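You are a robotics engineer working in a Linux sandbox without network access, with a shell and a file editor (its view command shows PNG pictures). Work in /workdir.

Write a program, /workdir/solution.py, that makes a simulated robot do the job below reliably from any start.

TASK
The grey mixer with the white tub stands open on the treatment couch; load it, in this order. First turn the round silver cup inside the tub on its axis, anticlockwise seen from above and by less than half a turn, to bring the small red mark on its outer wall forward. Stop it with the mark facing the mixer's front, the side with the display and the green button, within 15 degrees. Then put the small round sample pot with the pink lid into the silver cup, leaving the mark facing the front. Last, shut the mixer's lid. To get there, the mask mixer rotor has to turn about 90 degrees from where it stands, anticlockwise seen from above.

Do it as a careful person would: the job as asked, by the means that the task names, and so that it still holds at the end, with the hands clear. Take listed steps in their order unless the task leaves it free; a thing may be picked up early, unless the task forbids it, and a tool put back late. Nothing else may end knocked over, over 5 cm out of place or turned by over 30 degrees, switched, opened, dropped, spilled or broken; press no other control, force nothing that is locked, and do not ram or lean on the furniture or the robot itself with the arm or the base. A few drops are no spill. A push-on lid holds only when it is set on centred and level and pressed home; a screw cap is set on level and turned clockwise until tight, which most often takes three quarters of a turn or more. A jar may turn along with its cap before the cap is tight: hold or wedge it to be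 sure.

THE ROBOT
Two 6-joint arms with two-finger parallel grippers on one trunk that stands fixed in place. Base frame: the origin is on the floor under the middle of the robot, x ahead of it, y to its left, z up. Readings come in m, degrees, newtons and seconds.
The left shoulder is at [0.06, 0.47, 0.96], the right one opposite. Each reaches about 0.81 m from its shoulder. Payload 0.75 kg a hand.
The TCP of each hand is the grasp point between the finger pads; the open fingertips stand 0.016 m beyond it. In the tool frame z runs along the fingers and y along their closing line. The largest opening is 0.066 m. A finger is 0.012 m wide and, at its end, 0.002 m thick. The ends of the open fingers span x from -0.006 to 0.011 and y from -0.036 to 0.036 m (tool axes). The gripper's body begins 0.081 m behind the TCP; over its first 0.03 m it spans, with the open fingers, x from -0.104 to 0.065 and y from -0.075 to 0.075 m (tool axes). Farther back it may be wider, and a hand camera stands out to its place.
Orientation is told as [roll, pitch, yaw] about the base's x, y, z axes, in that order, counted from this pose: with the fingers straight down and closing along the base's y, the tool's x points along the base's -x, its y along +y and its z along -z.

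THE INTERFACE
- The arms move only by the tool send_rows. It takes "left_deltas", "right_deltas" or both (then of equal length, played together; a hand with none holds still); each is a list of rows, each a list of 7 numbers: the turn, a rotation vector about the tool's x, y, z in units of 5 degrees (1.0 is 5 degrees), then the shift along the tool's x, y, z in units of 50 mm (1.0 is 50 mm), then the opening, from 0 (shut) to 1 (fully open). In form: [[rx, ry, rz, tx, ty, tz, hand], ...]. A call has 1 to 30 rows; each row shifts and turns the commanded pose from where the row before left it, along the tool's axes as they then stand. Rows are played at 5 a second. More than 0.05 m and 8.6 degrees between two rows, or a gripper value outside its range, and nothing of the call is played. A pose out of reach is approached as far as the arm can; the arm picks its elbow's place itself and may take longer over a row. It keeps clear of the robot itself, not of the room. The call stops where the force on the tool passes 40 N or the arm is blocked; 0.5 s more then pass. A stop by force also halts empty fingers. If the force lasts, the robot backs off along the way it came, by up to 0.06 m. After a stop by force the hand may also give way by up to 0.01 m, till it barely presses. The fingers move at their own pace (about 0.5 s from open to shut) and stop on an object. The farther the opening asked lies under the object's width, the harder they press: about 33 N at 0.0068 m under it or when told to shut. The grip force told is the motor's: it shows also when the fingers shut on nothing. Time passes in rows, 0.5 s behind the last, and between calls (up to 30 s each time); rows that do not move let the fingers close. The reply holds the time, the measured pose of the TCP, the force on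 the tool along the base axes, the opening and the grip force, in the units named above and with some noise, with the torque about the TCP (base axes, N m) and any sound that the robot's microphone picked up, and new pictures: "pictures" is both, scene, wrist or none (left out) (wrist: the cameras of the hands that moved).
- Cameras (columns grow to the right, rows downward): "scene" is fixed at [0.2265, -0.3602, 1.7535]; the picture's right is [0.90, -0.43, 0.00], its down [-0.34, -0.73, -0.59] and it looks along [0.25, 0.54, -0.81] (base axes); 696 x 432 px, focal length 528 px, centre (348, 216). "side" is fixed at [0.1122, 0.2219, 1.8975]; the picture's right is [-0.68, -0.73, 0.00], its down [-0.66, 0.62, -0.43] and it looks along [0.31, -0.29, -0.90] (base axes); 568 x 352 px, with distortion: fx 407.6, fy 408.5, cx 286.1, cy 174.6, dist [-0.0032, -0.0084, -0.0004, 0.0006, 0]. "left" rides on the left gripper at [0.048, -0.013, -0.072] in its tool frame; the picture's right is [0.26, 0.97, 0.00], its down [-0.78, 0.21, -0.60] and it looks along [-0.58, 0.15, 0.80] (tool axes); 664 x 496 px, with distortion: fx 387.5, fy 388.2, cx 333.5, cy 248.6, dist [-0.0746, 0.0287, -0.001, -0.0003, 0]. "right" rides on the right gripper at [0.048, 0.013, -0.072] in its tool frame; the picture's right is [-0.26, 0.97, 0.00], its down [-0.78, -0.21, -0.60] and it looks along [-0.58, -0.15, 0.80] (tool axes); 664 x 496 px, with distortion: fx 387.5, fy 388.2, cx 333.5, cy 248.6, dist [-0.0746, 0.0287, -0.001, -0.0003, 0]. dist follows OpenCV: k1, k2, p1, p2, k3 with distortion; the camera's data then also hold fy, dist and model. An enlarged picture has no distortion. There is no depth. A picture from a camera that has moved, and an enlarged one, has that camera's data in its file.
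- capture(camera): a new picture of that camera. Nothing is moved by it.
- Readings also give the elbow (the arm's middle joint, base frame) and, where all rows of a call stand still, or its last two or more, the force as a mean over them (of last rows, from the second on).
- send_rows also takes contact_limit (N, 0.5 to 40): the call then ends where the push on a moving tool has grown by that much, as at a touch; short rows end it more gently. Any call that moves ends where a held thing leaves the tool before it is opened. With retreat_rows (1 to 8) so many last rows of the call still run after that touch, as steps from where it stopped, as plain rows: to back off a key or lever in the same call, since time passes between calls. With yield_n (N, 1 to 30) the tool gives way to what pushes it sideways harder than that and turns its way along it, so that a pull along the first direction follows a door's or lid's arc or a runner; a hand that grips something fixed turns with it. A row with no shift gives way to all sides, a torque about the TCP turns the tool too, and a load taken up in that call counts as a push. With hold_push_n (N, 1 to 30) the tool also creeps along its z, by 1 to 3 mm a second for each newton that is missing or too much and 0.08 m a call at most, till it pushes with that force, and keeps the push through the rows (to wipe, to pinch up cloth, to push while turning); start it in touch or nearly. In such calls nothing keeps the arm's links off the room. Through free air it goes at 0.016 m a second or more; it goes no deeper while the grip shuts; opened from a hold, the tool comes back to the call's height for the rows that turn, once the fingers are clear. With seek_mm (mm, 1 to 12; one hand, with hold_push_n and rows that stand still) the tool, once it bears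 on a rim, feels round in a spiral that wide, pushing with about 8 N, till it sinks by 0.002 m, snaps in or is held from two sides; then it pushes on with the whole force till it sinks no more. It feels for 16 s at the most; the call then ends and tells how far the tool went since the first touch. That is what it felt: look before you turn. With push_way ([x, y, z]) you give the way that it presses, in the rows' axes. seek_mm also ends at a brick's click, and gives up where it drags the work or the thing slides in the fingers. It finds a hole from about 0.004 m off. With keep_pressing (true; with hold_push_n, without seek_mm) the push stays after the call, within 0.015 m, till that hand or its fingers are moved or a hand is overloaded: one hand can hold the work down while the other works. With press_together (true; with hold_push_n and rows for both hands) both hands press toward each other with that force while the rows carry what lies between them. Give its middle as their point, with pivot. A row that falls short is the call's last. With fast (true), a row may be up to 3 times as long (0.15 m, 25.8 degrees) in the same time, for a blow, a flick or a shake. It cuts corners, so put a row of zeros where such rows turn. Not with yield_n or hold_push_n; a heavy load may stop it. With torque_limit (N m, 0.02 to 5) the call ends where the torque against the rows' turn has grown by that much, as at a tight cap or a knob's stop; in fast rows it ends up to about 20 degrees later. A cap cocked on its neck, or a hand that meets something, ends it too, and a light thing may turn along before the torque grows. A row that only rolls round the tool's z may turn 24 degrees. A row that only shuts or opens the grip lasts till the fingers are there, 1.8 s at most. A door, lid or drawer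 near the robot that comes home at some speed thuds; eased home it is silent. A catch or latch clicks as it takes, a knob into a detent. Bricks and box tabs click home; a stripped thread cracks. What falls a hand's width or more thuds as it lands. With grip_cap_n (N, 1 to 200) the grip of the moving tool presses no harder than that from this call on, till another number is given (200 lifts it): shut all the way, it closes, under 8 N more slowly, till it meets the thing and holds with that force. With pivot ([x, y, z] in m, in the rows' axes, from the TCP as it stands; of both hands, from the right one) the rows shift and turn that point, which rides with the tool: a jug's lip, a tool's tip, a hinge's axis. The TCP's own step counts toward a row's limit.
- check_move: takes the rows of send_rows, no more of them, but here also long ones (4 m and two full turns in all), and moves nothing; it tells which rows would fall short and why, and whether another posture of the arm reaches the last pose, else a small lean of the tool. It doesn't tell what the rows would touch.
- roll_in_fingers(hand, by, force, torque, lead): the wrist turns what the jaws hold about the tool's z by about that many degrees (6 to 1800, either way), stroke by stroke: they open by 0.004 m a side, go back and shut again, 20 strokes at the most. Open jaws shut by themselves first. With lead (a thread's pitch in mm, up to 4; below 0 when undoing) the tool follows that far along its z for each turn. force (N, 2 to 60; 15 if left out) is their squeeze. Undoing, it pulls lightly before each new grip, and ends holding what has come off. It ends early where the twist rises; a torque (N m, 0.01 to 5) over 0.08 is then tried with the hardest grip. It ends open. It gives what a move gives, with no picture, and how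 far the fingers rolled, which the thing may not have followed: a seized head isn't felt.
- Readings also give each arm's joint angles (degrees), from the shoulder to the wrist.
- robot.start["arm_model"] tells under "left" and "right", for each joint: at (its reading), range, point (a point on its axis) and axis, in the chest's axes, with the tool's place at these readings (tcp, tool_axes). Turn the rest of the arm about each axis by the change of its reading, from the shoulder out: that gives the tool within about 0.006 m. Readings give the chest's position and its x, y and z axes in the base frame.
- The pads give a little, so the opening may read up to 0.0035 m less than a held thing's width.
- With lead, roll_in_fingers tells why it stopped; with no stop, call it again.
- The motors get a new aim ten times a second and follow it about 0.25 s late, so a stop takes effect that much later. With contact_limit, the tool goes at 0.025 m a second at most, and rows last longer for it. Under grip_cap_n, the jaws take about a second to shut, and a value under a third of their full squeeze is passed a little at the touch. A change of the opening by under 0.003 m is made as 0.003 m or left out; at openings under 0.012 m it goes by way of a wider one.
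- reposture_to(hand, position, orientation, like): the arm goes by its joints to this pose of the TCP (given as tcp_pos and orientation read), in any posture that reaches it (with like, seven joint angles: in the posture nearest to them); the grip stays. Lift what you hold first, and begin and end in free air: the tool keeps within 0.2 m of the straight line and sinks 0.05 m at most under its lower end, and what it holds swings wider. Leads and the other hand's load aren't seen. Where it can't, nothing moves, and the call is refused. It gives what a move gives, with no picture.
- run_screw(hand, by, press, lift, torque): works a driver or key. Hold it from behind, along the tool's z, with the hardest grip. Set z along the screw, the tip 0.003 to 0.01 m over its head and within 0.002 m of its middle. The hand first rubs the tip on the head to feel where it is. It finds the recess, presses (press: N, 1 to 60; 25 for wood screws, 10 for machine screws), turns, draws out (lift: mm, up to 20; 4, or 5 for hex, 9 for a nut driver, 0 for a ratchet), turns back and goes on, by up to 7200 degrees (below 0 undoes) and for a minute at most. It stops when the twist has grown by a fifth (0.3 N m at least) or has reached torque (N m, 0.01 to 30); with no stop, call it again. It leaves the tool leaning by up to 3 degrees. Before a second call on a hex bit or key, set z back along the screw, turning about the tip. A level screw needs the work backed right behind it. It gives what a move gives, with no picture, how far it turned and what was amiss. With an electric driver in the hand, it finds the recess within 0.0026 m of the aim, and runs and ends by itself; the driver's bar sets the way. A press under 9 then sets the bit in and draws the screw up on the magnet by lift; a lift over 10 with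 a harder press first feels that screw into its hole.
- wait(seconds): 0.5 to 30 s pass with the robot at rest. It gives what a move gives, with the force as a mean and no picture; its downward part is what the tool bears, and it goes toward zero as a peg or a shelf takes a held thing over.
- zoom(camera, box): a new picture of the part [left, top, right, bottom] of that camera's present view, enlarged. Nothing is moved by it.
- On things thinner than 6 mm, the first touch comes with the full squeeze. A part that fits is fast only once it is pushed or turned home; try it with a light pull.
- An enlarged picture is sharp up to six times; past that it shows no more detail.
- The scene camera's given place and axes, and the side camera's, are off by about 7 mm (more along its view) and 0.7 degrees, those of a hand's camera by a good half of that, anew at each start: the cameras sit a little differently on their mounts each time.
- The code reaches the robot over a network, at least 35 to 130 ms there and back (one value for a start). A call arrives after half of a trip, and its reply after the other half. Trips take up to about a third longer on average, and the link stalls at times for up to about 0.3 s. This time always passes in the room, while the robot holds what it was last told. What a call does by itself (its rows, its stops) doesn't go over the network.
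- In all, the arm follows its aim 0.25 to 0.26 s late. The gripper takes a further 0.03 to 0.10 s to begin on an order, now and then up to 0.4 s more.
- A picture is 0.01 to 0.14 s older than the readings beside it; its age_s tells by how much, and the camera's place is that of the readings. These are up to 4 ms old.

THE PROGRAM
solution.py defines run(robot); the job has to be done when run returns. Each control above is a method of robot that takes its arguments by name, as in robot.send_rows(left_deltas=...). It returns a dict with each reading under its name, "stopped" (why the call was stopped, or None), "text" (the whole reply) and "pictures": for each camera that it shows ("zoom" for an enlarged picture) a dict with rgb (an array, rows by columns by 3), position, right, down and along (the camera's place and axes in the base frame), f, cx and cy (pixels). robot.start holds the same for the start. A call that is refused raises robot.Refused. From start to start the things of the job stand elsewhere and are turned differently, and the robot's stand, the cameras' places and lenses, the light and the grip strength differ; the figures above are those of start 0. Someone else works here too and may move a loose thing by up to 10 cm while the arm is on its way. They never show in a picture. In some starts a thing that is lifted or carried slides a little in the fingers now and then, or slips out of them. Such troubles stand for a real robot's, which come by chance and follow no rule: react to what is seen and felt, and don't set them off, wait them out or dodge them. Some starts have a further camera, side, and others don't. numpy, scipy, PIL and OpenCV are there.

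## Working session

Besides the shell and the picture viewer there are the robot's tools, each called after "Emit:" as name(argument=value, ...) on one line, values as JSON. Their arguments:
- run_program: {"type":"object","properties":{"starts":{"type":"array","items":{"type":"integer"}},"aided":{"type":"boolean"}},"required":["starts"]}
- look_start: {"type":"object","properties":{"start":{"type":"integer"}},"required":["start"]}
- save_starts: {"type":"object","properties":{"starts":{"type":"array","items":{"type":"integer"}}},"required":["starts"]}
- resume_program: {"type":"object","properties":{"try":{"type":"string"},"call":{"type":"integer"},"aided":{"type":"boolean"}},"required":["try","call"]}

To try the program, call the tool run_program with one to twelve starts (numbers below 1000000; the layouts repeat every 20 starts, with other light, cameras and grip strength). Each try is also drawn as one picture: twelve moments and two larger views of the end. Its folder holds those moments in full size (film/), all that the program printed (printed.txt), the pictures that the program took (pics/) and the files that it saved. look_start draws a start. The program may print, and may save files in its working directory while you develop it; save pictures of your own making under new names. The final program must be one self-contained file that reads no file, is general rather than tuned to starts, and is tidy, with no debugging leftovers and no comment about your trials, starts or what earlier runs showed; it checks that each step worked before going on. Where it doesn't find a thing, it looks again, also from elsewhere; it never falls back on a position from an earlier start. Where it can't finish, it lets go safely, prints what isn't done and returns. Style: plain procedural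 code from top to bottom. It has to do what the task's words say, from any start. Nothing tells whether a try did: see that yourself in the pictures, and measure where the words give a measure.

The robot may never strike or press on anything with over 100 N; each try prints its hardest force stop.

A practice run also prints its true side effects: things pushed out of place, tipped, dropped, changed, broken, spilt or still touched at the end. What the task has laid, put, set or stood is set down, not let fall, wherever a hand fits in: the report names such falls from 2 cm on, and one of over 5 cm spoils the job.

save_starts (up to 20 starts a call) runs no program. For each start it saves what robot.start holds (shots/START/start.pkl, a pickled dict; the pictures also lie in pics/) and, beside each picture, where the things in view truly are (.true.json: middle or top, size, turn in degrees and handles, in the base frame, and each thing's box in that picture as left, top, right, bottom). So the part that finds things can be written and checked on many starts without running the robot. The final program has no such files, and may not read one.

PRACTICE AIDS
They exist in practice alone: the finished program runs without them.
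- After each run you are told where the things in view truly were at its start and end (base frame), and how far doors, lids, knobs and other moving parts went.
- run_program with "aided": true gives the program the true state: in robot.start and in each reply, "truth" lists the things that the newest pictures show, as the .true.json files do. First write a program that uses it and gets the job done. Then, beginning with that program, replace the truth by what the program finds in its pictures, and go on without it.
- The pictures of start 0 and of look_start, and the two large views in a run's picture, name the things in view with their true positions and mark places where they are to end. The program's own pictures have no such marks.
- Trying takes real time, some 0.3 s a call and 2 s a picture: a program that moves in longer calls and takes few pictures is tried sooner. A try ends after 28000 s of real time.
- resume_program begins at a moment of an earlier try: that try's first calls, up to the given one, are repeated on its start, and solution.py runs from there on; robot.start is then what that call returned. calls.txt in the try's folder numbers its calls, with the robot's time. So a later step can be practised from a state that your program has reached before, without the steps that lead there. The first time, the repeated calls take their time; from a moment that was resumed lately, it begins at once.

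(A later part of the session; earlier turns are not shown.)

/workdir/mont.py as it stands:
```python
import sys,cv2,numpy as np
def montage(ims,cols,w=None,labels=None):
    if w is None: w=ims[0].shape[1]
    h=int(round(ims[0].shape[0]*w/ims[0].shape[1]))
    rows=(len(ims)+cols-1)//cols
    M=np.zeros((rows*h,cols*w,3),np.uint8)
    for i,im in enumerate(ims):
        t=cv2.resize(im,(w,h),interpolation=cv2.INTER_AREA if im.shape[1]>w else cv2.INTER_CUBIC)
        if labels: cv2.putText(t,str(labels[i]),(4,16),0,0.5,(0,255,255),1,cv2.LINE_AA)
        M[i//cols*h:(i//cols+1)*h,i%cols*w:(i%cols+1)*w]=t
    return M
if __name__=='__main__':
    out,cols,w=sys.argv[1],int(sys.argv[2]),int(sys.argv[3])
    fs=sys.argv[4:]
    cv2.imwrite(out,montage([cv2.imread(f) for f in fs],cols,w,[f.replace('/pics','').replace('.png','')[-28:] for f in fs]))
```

View /workdir/v/a.png

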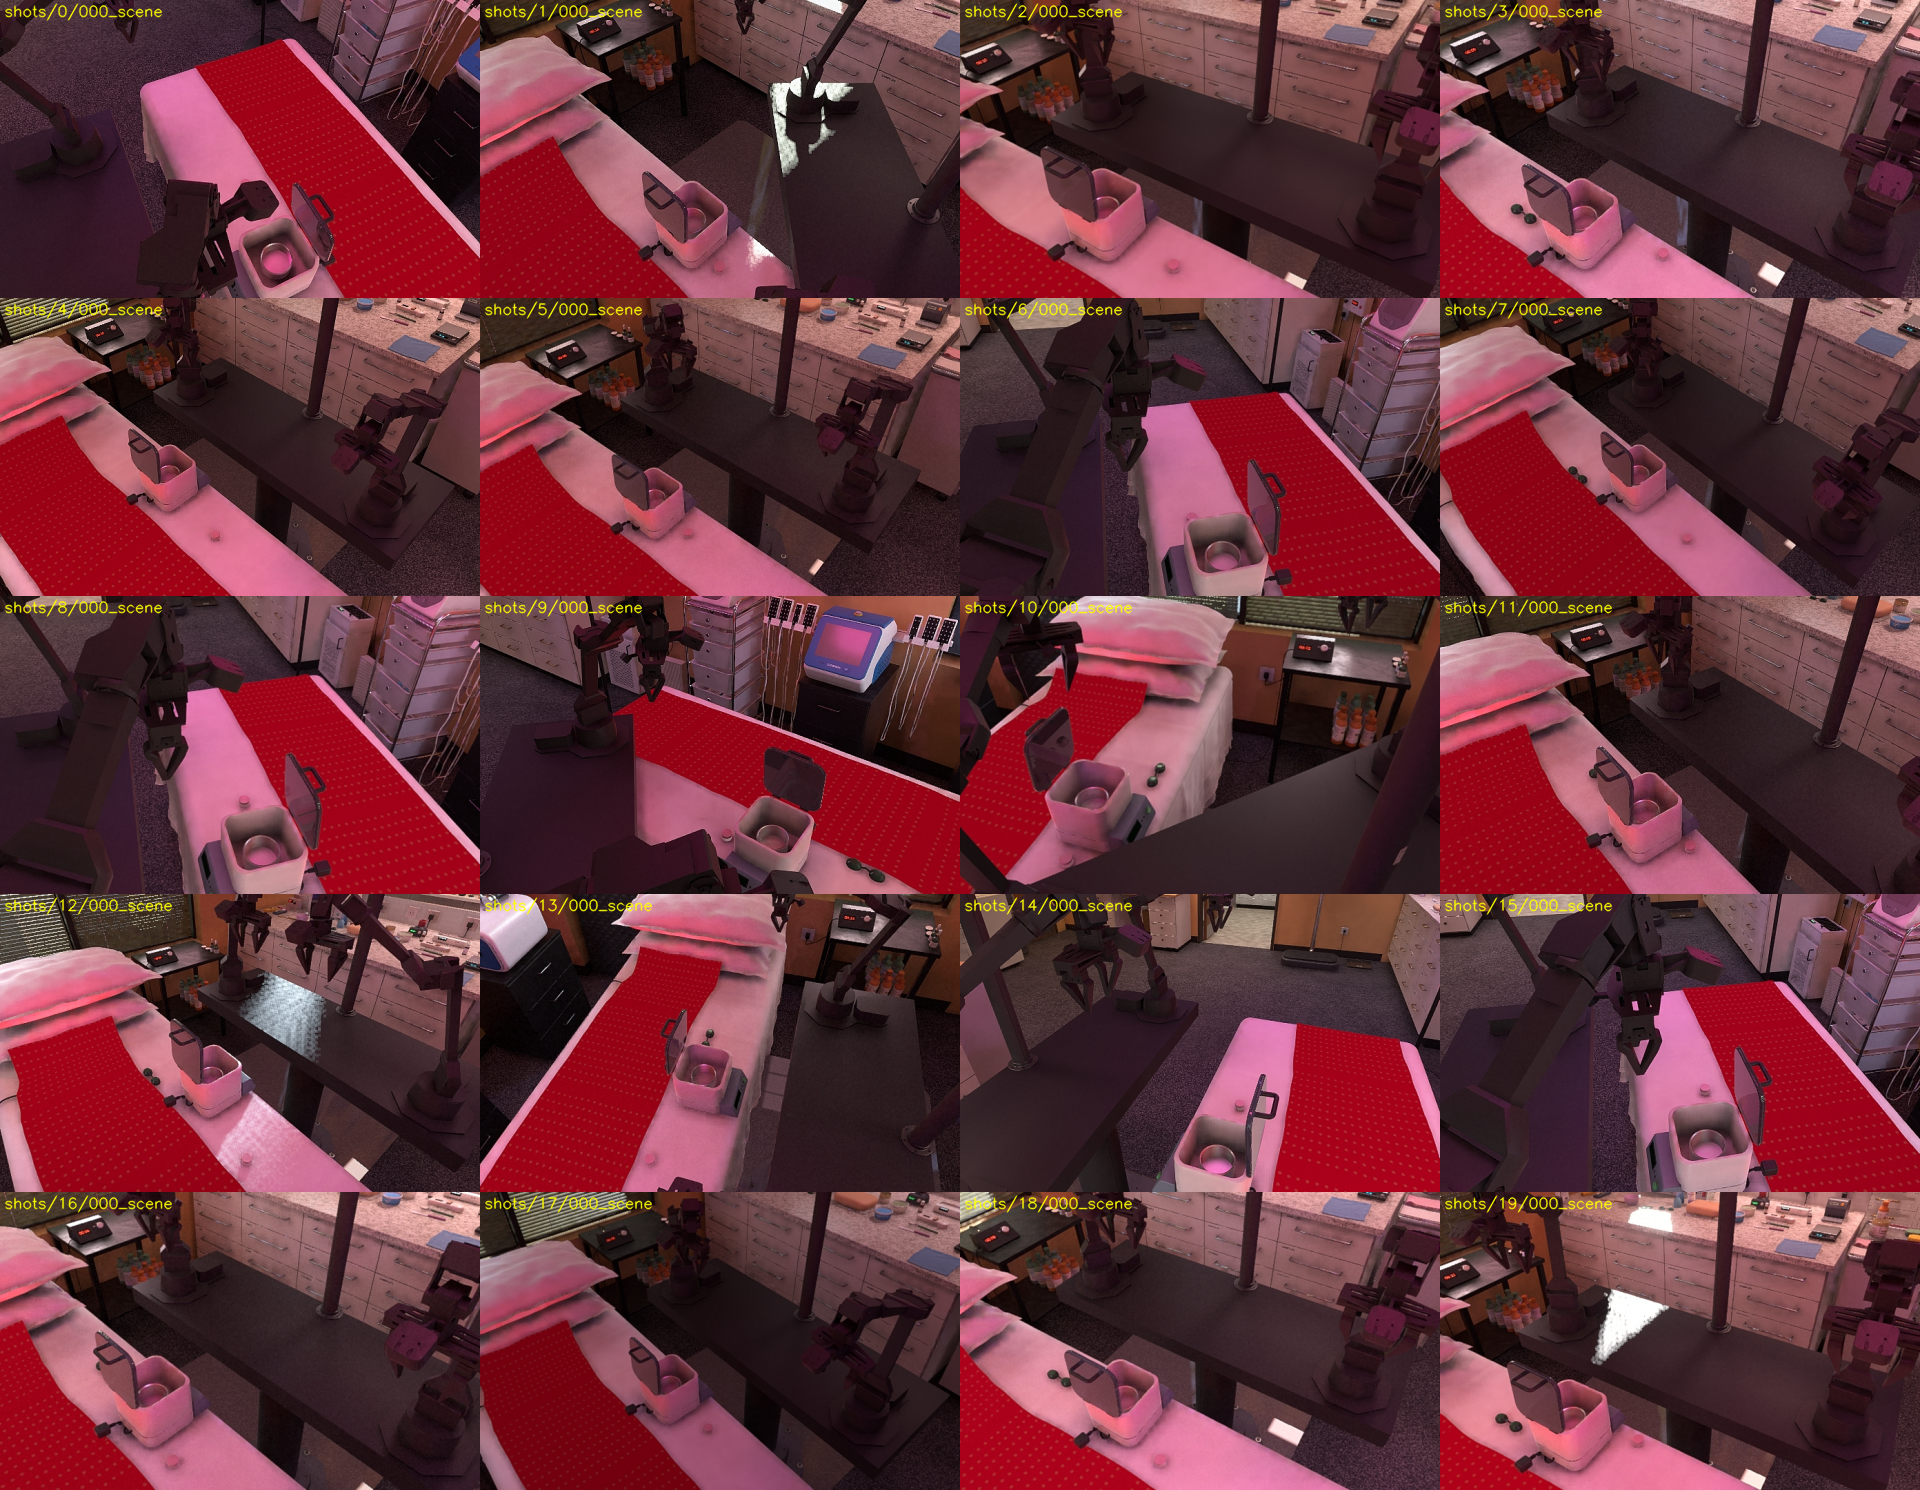

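View /workdir/v/b.png

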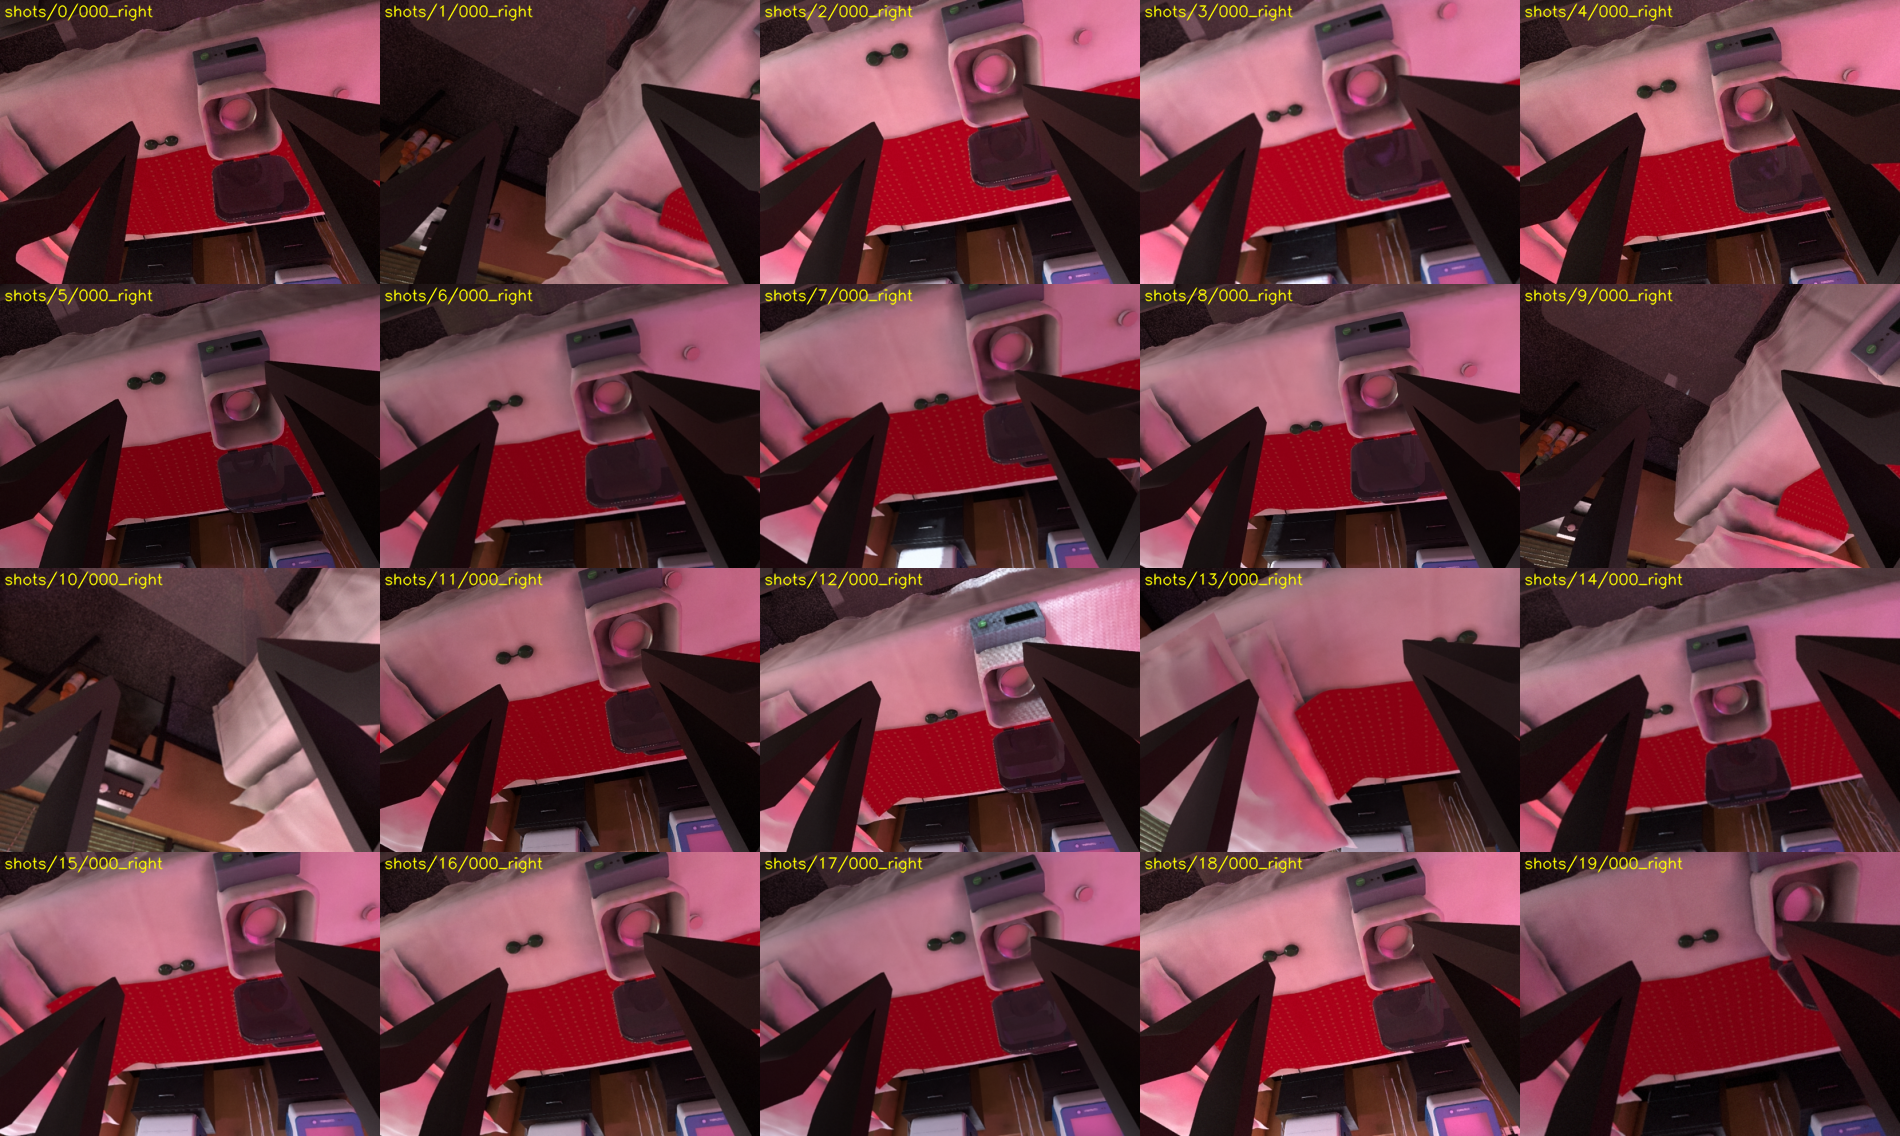

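View /workdir/v/c.png

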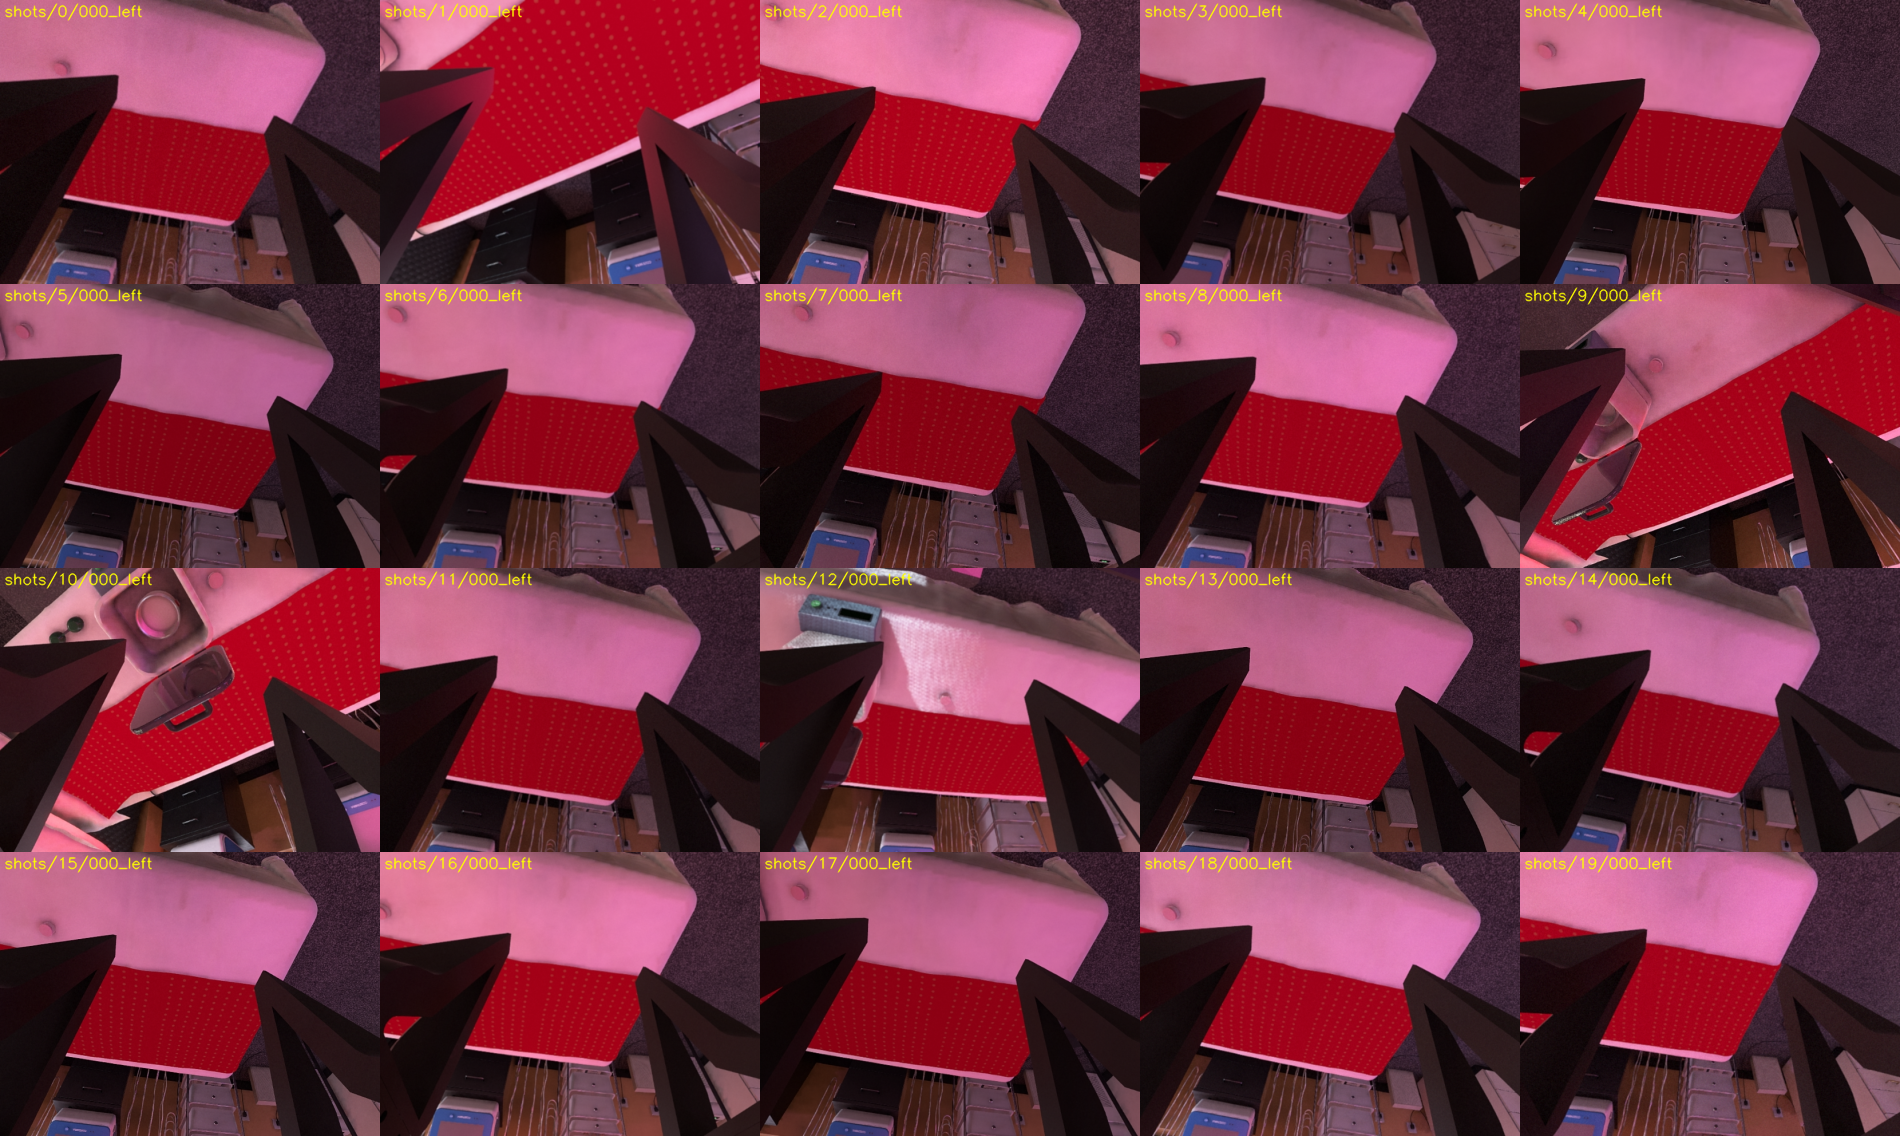

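```bash
cd /workdir; cat > crop.py <<'E'
import sys,cv2,json,numpy as np
from mont import montage
ims=[];lab=[]
for a in sys.argv[4:]:
    i,c=a.split(':')
    im=cv2.imread(f'shots/{i}/pics/000_{c}.png')
    T={t['name']:t for t in json.load(open(f'shots/{i}/pics/000_{c}.true.json'))['things']}
    b=T['mask mixer rotor']['box'];cx,cy=(b[0]+b[2])//2,(b[1]+b[3])//2
    r=int(sys.argv[3])
    p=cv2.copyMakeBorder(im,r,r,r,r,0)
    t=p[cy:cy+2*r,cx:cx+2*r]
    t=(255*(t/255.)**0.75).astype(np.uint8)
    ims.append(t);lab.append(a)
cv2.imwrite(sys.argv[1],montage(ims,int(sys.argv[2]),600,lab))
E
python3 crop.py v/a.png 3 120 6:scene 8:scene 14:scene 2:right 10:left 13:scene
```

```text
(no output)
```

View /workdir/v/a.png

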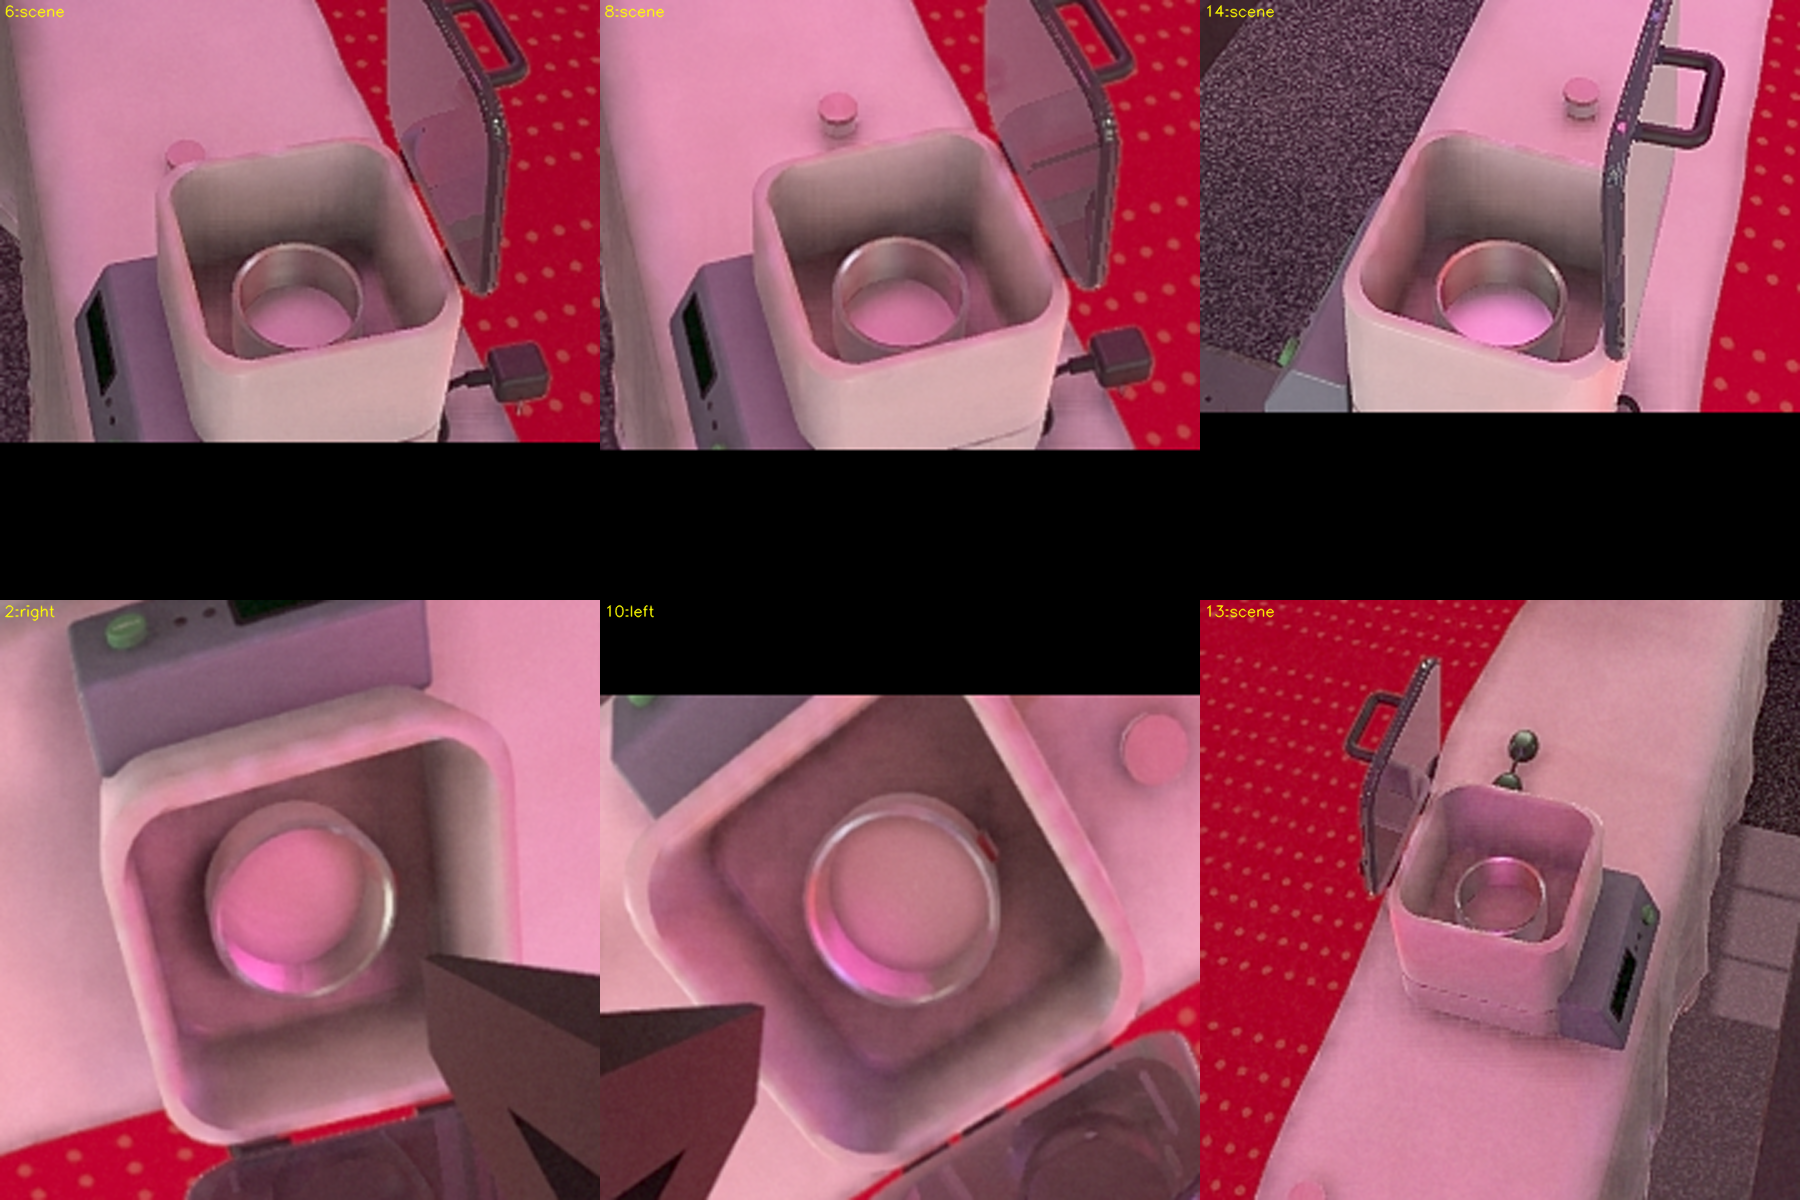

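```bash
cd /workdir; cat > base.py <<'E'
import numpy as np, cv2, pickle, time
from scipy.spatial.transform import Rotation as Rot
DOWN=np.diag([-1.,1.,-1.])
def pose(r,h):
    return np.array(r[h+'_tcp_pos']), Rot.from_euler('xyz',r[h+'_orientation'],degrees=True).as_matrix()@DOWN
def rpy(R): return [float(a) for a in Rot.from_matrix(R@DOWN).as_euler('xyz',degrees=True)]
def unit(v): v=np.array(v,float); return v/np.linalg.norm(v)
def frame(z,x):
    z=unit(z); x=unit(np.array(x)-z*np.dot(x,z)); return np.c_[x,np.cross(z,x),z]
def rows_to(p0,R0,p1,R1,g,step=0.03,turn=7):
    w=Rot.from_matrix(R0.T@R1).as_rotvec()
    n=int(max(1,np.ceil(np.linalg.norm(p1-p0)/step),np.ceil(np.degrees(np.linalg.norm(w))/turn)))
    rows=[];R=R0
    for i in range(n):
        rows.append([float(a) for a in np.r_[np.degrees(w)/n/5,R.T@(p1-p0)/n/0.05,g]])
        R=R@Rot.from_rotvec(w/n).as_matrix()
    return rows
LOG=[]
def keep(tag,r):
    LOG.append((tag,r)); return r
def dump(): pickle.dump(LOG,open('log.pkl','wb'))
E
cat > e1.py <<'E'
def run(robot):
    s=robot.start
    cam=s['pictures']['scene']
    P=np.array([0.47,0.22,1.0])
    ray=unit(P-cam['position'])
    z=unit(np.cross(ray,[0,0,1]))
    def shot(tag,r):
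        p,R=pose(r,'left'); c=p-0.07*R[:,2]-cam['position']
        u=cam['cx']+cam['f']*(c@cam['right'])/(c@cam['along']); v=cam['cy']+cam['f']*(c@cam['down'])/(c@cam['along'])
        keep(tag,robot.zoom(camera='scene',box=[int(u-85),int(v-70),int(u+85),int(v+70)]))
    for tag,x in (('x',ray),('y',np.cross(ray,z))):
        R=frame(z,x)
        r=robot.reposture_to(hand='left',position=list(P+0.07*z),orientation=rpy(R))
        print(r['text'])
        shot(tag+'open',r)
        if tag=='x':
            r=robot.send_rows(left_deltas=[[0,0,0,0,0,0,0]]*3,pictures='wrist'); keep('shut',r); print(r['text']); print(r.keys())
            shot(tag+'shut',r)
            r=robot.send_rows(left_deltas=[[0,0,0,0,0,0,0.5]]*3,pictures='wrist'); keep('half',r)
            r=robot.send_rows(left_deltas=[[0,0,0,0,0,0,1]]*3,pictures='wrist'); keep('open',r)
    R=frame([0,0,-1],[-1,0,0])
    r=robot.reposture_to(hand='left',position=[0.45,0.2,0.95],orientation=rpy(R)); print(r['text'])
    for i in range(4):
        r=robot.send_rows(left_deltas=[[0,0,0,0,0,0,1]]*2); print(r['left_tcp_pos'],r['left_orientation'],r['left_force'],r['time'])
    for d in ([0.2,0,0],[-0.2,0,0],[0,0.2,0],[0,-0.2,0],[0,0,0.2],[0,0,-0.2],[0,0,-0.04],[0,0,-0.04],[0,0,-0.04],[0,0,0.04],[0,0,0.04],[0,0,0.04],[0,0,0.04],[0,0,0.04]):
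        r=robot.send_rows(left_deltas=[[0,0,0]+d+[1]]); print(d,r['left_tcp_pos'],r['left_orientation'],r['left_force'],r['time'])
    r=robot.check_move(left_deltas=[[0,0,0,-4,-4,0,1]]); print(r)
    r=keep('pot',robot.capture(camera='left')); print(r['text'])
    dump()
E
cat base.py e1.py > solution.py
```

```text
(no output)
```

Emit:
run_program(starts=[0], aided=true)

```text
start 0: the program ran to its end; ended at 30 s after 29 calls; force stops 0; side effects: none; picture: runs/002_start0/film.png
truly, at the start (base frame, m): mask mixer rotor middle [0.44, -0.1, 0.813], turned to 180.0 degrees (shut 0.0, open 360.0); sample pot of cream middle [0.486, 0.178, 0.749], turned 166.0 degrees; mask mixer rotor cup top [0.44, -0.1, 0.802], turned 90.0 degrees; mask mixer lid middle [0.518, -0.1, 0.98], turned to 85.0 degrees (shut 0.0, open 100.0); mask mixer start button middle [0.314, -0.148, 0.785], slid to -0.0 (shut 0.0, open 0.003); mask mixer middle [0.413, -0.1, 0.815], turned -90.0 degrees
truly, at the end (base frame, m): mask mixer rotor middle [0.44, -0.1, 0.813], turned to 180.0 degrees (shut 0.0, open 360.0); sample pot of cream middle [0.486, 0.178, 0.749], turned 166.0 degrees; mask mixer rotor cup top [0.44, -0.1, 0.802], turned 90.0 degrees; mask mixer lid middle [0.518, -0.1, 0.98], turned to 85.0 degrees (shut 0.0, open 100.0); mask mixer middle [0.413, -0.1, 0.815], turned -90.0 degrees; red light mat middle [0.761, 0.071, 0.74], its own corners [[0.547, 0.81, 0.632], [0.544, -0.699, 0.822], [0.929, -0.701, 0.827], [0.947, 0.81, 0.631]], 87% lying open; mask mixer plug middle [0.57, -0.142, 0.765], turned -95.0 degrees; mask mixer start button middle [0.314, -0.148, 0.785], slid to -0.0 (shut 0.0, open 0.003)
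truly, parts that move: mask mixer rotor turns from 0 (shut) to 360 (open) degrees: 180 at the start, 180 to 180 on the way, 180 at the end; mask mixer lid turns from 0 (shut) to 100 (open) degrees: 85 at the start, 85 to 85 on the way, 85 at the end; mask mixer start button slides from 0 (shut) to 3 (open) mm: -0 at the start, -0 to -0 on the way, -0 at the end
.1] [3.8, -1.9, 7.2] 22.5
[0, 0, -0.2] [0.4478, 0.2025, 0.9399] [0.7, 1.1, 0.1] [-13.6, 10.6, -5.3] 23.3
[0, 0, -0.04] [0.4483, 0.2024, 0.9418] [0.7, 1.1, 0.1] [-14.2, 8.9, -6.5] 24.1
[0, 0, -0.04] [0.4477, 0.2026, 0.9425] [0.8, 1.2, 0.1] [-12.1, 9.3, -6.0] 24.9
[0, 0, -0.04] [0.4482, 0.2021, 0.9445] [0.8, 1.2, 0.1] [-13.7, 8.7, -6.4] 25.6
[0, 0, 0.04] [0.4482, 0.2021, 0.9447] [0.8, 1.2, 0.1] [-6.4, 4.3, -2.3] 26.4
[0, 0, 0.04] [0.4489, 0.2016, 0.9448] [0.7, 1.0, 0.1] [0.5, -0.1, 2.8] 27.2
[0, 0, 0.04] [0.4498, 0.201, 0.9444] [0.5, 0.8, 0.1] [5.6, -2.7, 6.2] 28.0
[0, 0, 0.04] [0.4498, 0.2009, 0.9434] [0.4, 0.7, 0.1] [6.6, -3.9, 6.1] 28.7
[0, 0, 0.04] [0.45, 0.2008, 0.9428] [0.4, 0.6, 0.1] [5.8, -3.1, 7.2] 29.5
{'stopped': None, 'text': 'left hand would fall short: row 1 (row 1: the arm is stretched; short by 0.18 m and 0.0 degrees; no clear posture reaches the last pose from here)', 'left hand would fall short': 'row 1 (row 1: the arm is stretched; short by 0.18 m and 0.0 degrees; no clear posture reaches the last pose from here)', 'truth': [{'name': 'mask mixer rotor', 'centre': [0.44, -0.1, 0.813], 'moves': 'turns', 'axis': [0.0, 0.0, 1.0], 'pivot': [0.44, -0.1, 0.8], 'now': 180.0, 'shut_open': [0.0, 360.0]}, {'name': 'sample pot of cream', 'centre': [0.486, 0.178, 0.749], 'size': [0.031, 0.031, 0.019], 'yaw': 166.0, 'tilt': 0, 'foot_top_z': [0.74, 0.759]}, {'name': 'mask mixer rotor cup', 'top': [0.44, -0.1, 0.802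], 'size': [0.072, 0.072], 'yaw': 90.0}, {'name': 'mask mixer lid', 'centre': [0.518, -0.1, 0.98], 'handles': [[0.546, -0.1, 1.036]], 'moves': 'turns', 'axis': [0.0, 1.0, 0.0], 'pivot': [0.523, -0.1, 0.895], 'now': 85.0, 'shut_open': [0.0, 100.0]}, {'name': 'mask mixer', 'centre': [0.413, -0.1, 0.815], 'size': [0.16, 0.215, 0.15], 'yaw': -90.0, 'tilt': 0, 'foot_top_z': [0.74, 0.89]}, {'name': 'red light mat', 'centre': [0.761, 0.071, 0.74], 'corners': [[0.929, -0.701, 0.827], [0.947, 0.81, 0.631], [0.547, 0.81, 0.632], [0.544, -0.699, 0.822]], 'top_z': 0.827, 'own_corners': [[0.547, 0.81, 0.632], [0.544, -0.699, 0.822], [0.929, -0.701, 0.827], [0.947, 0.81, 0.631]], 'lies_open': 0.87}, {'name': 'mask mixer plug', 'centre': [0.57, -0.142, 0.765], 'size': [0.03, 0.052, 0.045], 'yaw': -95.0, 'tilt': 3, 'foot_top_z': [0.741, 0.789]}, {'name': 'mask mixer start button', 'centre': [0.314, -0.148, 0.785], 'handles': [[0.311, -0.148, 0.787]], 'moves': 'slides', 'axis': [0.91, 0.0, -0.41], 'now': -0.0, 'shut_open': [0.0, 0.003]}], 'pictures': {}}
taken
```

```bash
cd /workdir; ls runs/002_start0 runs/002_start0/pics; cut -c1-400 runs/002_start0/printed.txt | grep -v truth; cat runs/002_start0/calls.txt | cut -c1-150 | head -8
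```

```text
runs/002_start0:
calls.txt
film
film.png
log.pkl
pics
printed.txt
solution.py

runs/002_start0/pics:
000_left.json
000_left.png
000_right.json
000_right.png
000_scene.json
000_scene.png
000_side.json
000_side.png
002_zoom.json
002_zoom.png
003_left.json
003_left.png
005_zoom.json
005_zoom.png
006_left.json
006_left.png
007_left.json
007_left.png
010_zoom.json
010_zoom.png
034_left.json
034_left.png
time: 4.0
left_tcp_pos: [0.5354, 0.1934, 0.9983]
left_orientation: [88.8, -50.3, -112.0]
left_force: [4.1, -0.3, 7.6]
left_moment: [0.22, 0.41, -0.13]
left_finger_gap: 0.066
left_grasp_force: 0.0
left_joint angles: [34.3, 18.8, 0.0, 119.5, 15.3, -48.5, -49.9]
left_elbow: [0.186, 0.3841, 1.2249]
right_tcp_pos: [0.2491, -0.149, 1.1977]
right_orientation: [-0.5, 0.2, 0.1]
right_force: [1.1, 2.6, 2.3]
right_moment: [-0.02, -0.04, -0.08]
right_finger_gap: 0.066
right_grasp_force: 0.1
right_joint angles: [59.5, 11.4, 0.0, 47.4, 0.0, 121.7, 59.4]
right_elbow: [0.12, -0.3678, 1.242]
chest position: [0.0001, -0.0001, 0.9599]
chest axes: [[1.0, 0.0, 0.0], [0.0, 1.0, 0.0], [0.0, 0.0, 1.0]]
time: 5.7
left_tcp_pos: [0.5354, 0.1938, 0.9966]
left_orientation: [89.2, -50.2, -112.2]
left_force: [4.0, -1.7, 4.5]
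left_mean force: [3.35, -0.81, 6.24]
left_moment: [0.11, 0.14, -0.1]
left_finger_gap: 0.0
left_grasp_force: 26.1
left_joint angles: [34.3, 19.1, 0.0, 119.6, 15.3, -49.2, -49.9]
left_elbow: [0.1879, 0.383, 1.224]
right_tcp_pos: [0.2491, -0.149, 1.1977]
right_orientation: [-0.5, 0.3, 0.1]
right_force: [0.5, 1.6, 2.2]
right_mean force: [0.53, 1.66, 1.64]
right_moment: [-0.04, -0.07, -0.07]
right_finger_gap: 0.066
right_grasp_force: 0.1
right_joint angles: [59.5, 11.4, 0.0, 47.4, 0.0, 121.7, 59.4]
right_elbow: [0.12, -0.3678, 1.242]
left joints allow a turn about the tool's z of: [120.0, -220.0]
chest position: [0.0001, -0.0001, 0.9599]
chest axes: [[1.0, 0.0, 0.0], [0.0, 1.0, 0.0], [0.0, 0.0, 1.0]]
dict_keys(['stopped', 'text', 'time', 'left_tcp_pos', 'left_orientation', 'left_force', 'left_mean force', 'left_moment', 'left_finger_gap', 'left_grasp_force', 'left_joint angles', 'left_elbow', 'right_tcp_pos', 'right_orientation', 'right_force', 'right_mean force', 'right_moment', 'right_finger_gap', 'right_grasp_force', 'right_joint angles', 'right_elbow', "left joints allow a turn about the t
time: 11.3
left_tcp_pos: [0.5352, 0.194, 0.9962]
left_orientation: [-89.3, -40.2, 66.8]
left_force: [1.6, 0.2, 5.6]
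left_moment: [0.14, 0.2, -0.09]
left_finger_gap: 0.066
left_grasp_force: 0.1
left_joint angles: [34.3, 19.2, 0.0, 119.7, 15.3, -49.2, 39.7]
left_elbow: [0.1879, 0.383, 1.224]
right_tcp_pos: [0.2492, -0.149, 1.1976]
right_orientation: [-0.5, 0.3, 0.1]
right_force: [0.8, 1.6, 2.3]
right_moment: [-0.02, -0.02, -0.04]
right_finger_gap: 0.066
right_grasp_force: 0.0
right_joint angles: [59.5, 11.4, 0.0, 47.5, 0.0, 121.7, 59.4]
right_elbow: [0.12, -0.3678, 1.242]
chest position: [0.0001, -0.0001, 0.9599]
chest axes: [[1.0, 0.0, 0.0], [0.0, 1.0, 0.0], [0.0, 0.0, 1.0]]
time: 14.7
left_tcp_pos: [0.4476, 0.2022, 0.944]
left_orientation: [0.4, 0.7, 0.3]
left_force: [-16.3, 12.7, -4.9]
left_moment: [-0.35, -0.34, 0.04]
left_finger_gap: 0.066
left_grasp_force: 0.1
left_joint angles: [34.6, 25.0, 0.0, 77.1, 0.1, 78.7, 34.9]
left_elbow: [0.209, 0.367, 1.2072]
right_tcp_pos: [0.2492, -0.1491, 1.1976]
right_orientation: [-0.5, 0.3, 0.1]
right_force: [0.4, 0.5, -0.3]
right_moment: [-0.01, -0.05, -0.01]
right_finger_gap: 0.066
right_grasp_force: 0.1
right_joint angles: [59.5, 11.4, 0.0, 47.5, 0.0, 121.7, 59.4]
right_elbow: [0.12, -0.3678, 1.242]
chest position: [0.0001, -0.0001, 0.9599]
chest axes: [[1.0, 0.0, 0.0], [0.0, 1.0, 0.0], [0.0, 0.0, 1.0]]
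[0.4477, 0.202, 0.9443] [0.4, 0.7, 0.3] [-16.3, 11.7, -3.8] 15.6
[0.4479, 0.2019, 0.9445] [0.4, 0.7, 0.3] [-15.6, 10.9, -3.5] 16.6
[0.448, 0.2019, 0.9448] [0.4, 0.7, 0.3] [-14.8, 9.9, -2.5] 17.6
[0.4481, 0.2018, 0.9448] [0.4, 0.7, 0.3] [-12.9, 9.2, -3.4] 18.6
[0.2, 0, 0] [0.4395, 0.2011, 0.935] [1.2, 1.7, 0.1] [14.9, -10.3, 3.5] 19.4
[-0.2, 0, 0] [0.4468, 0.2008, 0.9436] [0.5, 0.8, 0.1] [-17.6, 10.6, -5.0] 20.1
[0, 0.2, 0] [0.4484, 0.2088, 0.9398] [0.8, 1.3, 0.1] [11.1, -8.6, 4.2] 20.9
[0, -0.2, 0] [0.4483, 0.2034, 0.9432] [0.5, 0.8, 0.1] [-15.9, 10.6, -4.2] 21.7
[0, 0, 0.2] [0.45, 0.2011, 0.9396] [0.2, 0.3, 0.1] [3.8, -1.9, 7.2] 22.5
[0, 0, -0.2] [0.4478, 0.2025, 0.9399] [0.7, 1.1, 0.1] [-13.6, 10.6, -5.3] 23.3
[0, 0, -0.04] [0.4483, 0.2024, 0.9418] [0.7, 1.1, 0.1] [-14.2, 8.9, -6.5] 24.1
[0, 0, -0.04] [0.4477, 0.2026, 0.9425] [0.8, 1.2, 0.1] [-12.1, 9.3, -6.0] 24.9
[0, 0, -0.04] [0.4482, 0.2021, 0.9445] [0.8, 1.2, 0.1] [-13.7, 8.7, -6.4] 25.6
[0, 0, 0.04] [0.4482, 0.2021, 0.9447] [0.8, 1.2, 0.1] [-6.4, 4.3, -2.3] 26.4
[0, 0, 0.04] [0.4489, 0.2016, 0.9448] [0.7, 1.0, 0.1] [0.5, -0.1, 2.8] 27.2
[0, 0, 0.04] [0.4498, 0.201, 0.9444] [0.5, 0.8, 0.1] [5.6, -2.7, 6.2] 28.0
[0, 0, 0.04] [0.4498, 0.2009, 0.9434] [0.4, 0.7, 0.1] [6.6, -3.9, 6.1] 28.7
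[0, 0, 0.04] [0.45, 0.2008, 0.9428] [0.4, 0.6, 0.1] [5.8, -3.1, 7.2] 29.5
taken
1 4.0 s reposture_to
2 4.1 s zoom
3 5.7 s send_rows
4 5.8 s zoom
5 8.0 s send_rows
6 9.4 s send_rows
7 11.3 s reposture_to
8 11.4 s zoom
```

```bash
cd /workdir; R=runs/002_start0/pics; python3 - <<'E'
import cv2,numpy as np
from mont import montage
R='runs/002_start0/pics/'
ims=[cv2.imread(R+n+'.png') for n in ['002_zoom','005_zoom','010_zoom','003_left','006_left','034_left']]
print([i.shape for i in ims])
ims=[(255*(i/255.)**0.55).astype(np.uint8) for i in ims]
cv2.imwrite('v/a.png',montage(ims,3,640))
E
cat $R/002_zoom.json; cat $R/003_left.json
```

```text
[(432, 696, 3), (432, 696, 3), (432, 696, 3), (496, 664, 3), (496, 664, 3), (496, 664, 3)]
{"position": [0.2265, -0.3602, 1.7535], "right": [0.9044, -0.4266, 0.0], "down": [-0.3439, -0.7291, -0.5917], "along": [0.2524, 0.5352, -0.8062], "f": 1629.0, "cx": 394.3, "cy": 317.8, "age_s": 0.088}{"position": [0.4765, 0.2425, 0.952], "right": [0.355, 0.8339, 0.4227], "down": [-0.6755, -0.0838, 0.7326], "along": [0.6463, -0.5456, 0.5335], "f": 387.5, "cx": 333.5, "cy": 248.6, "fy": 388.2, "dist": [-0.0746, 0.0287, -0.001, -0.0003, 0], "model": "radial", "age_s": 0.111}
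```

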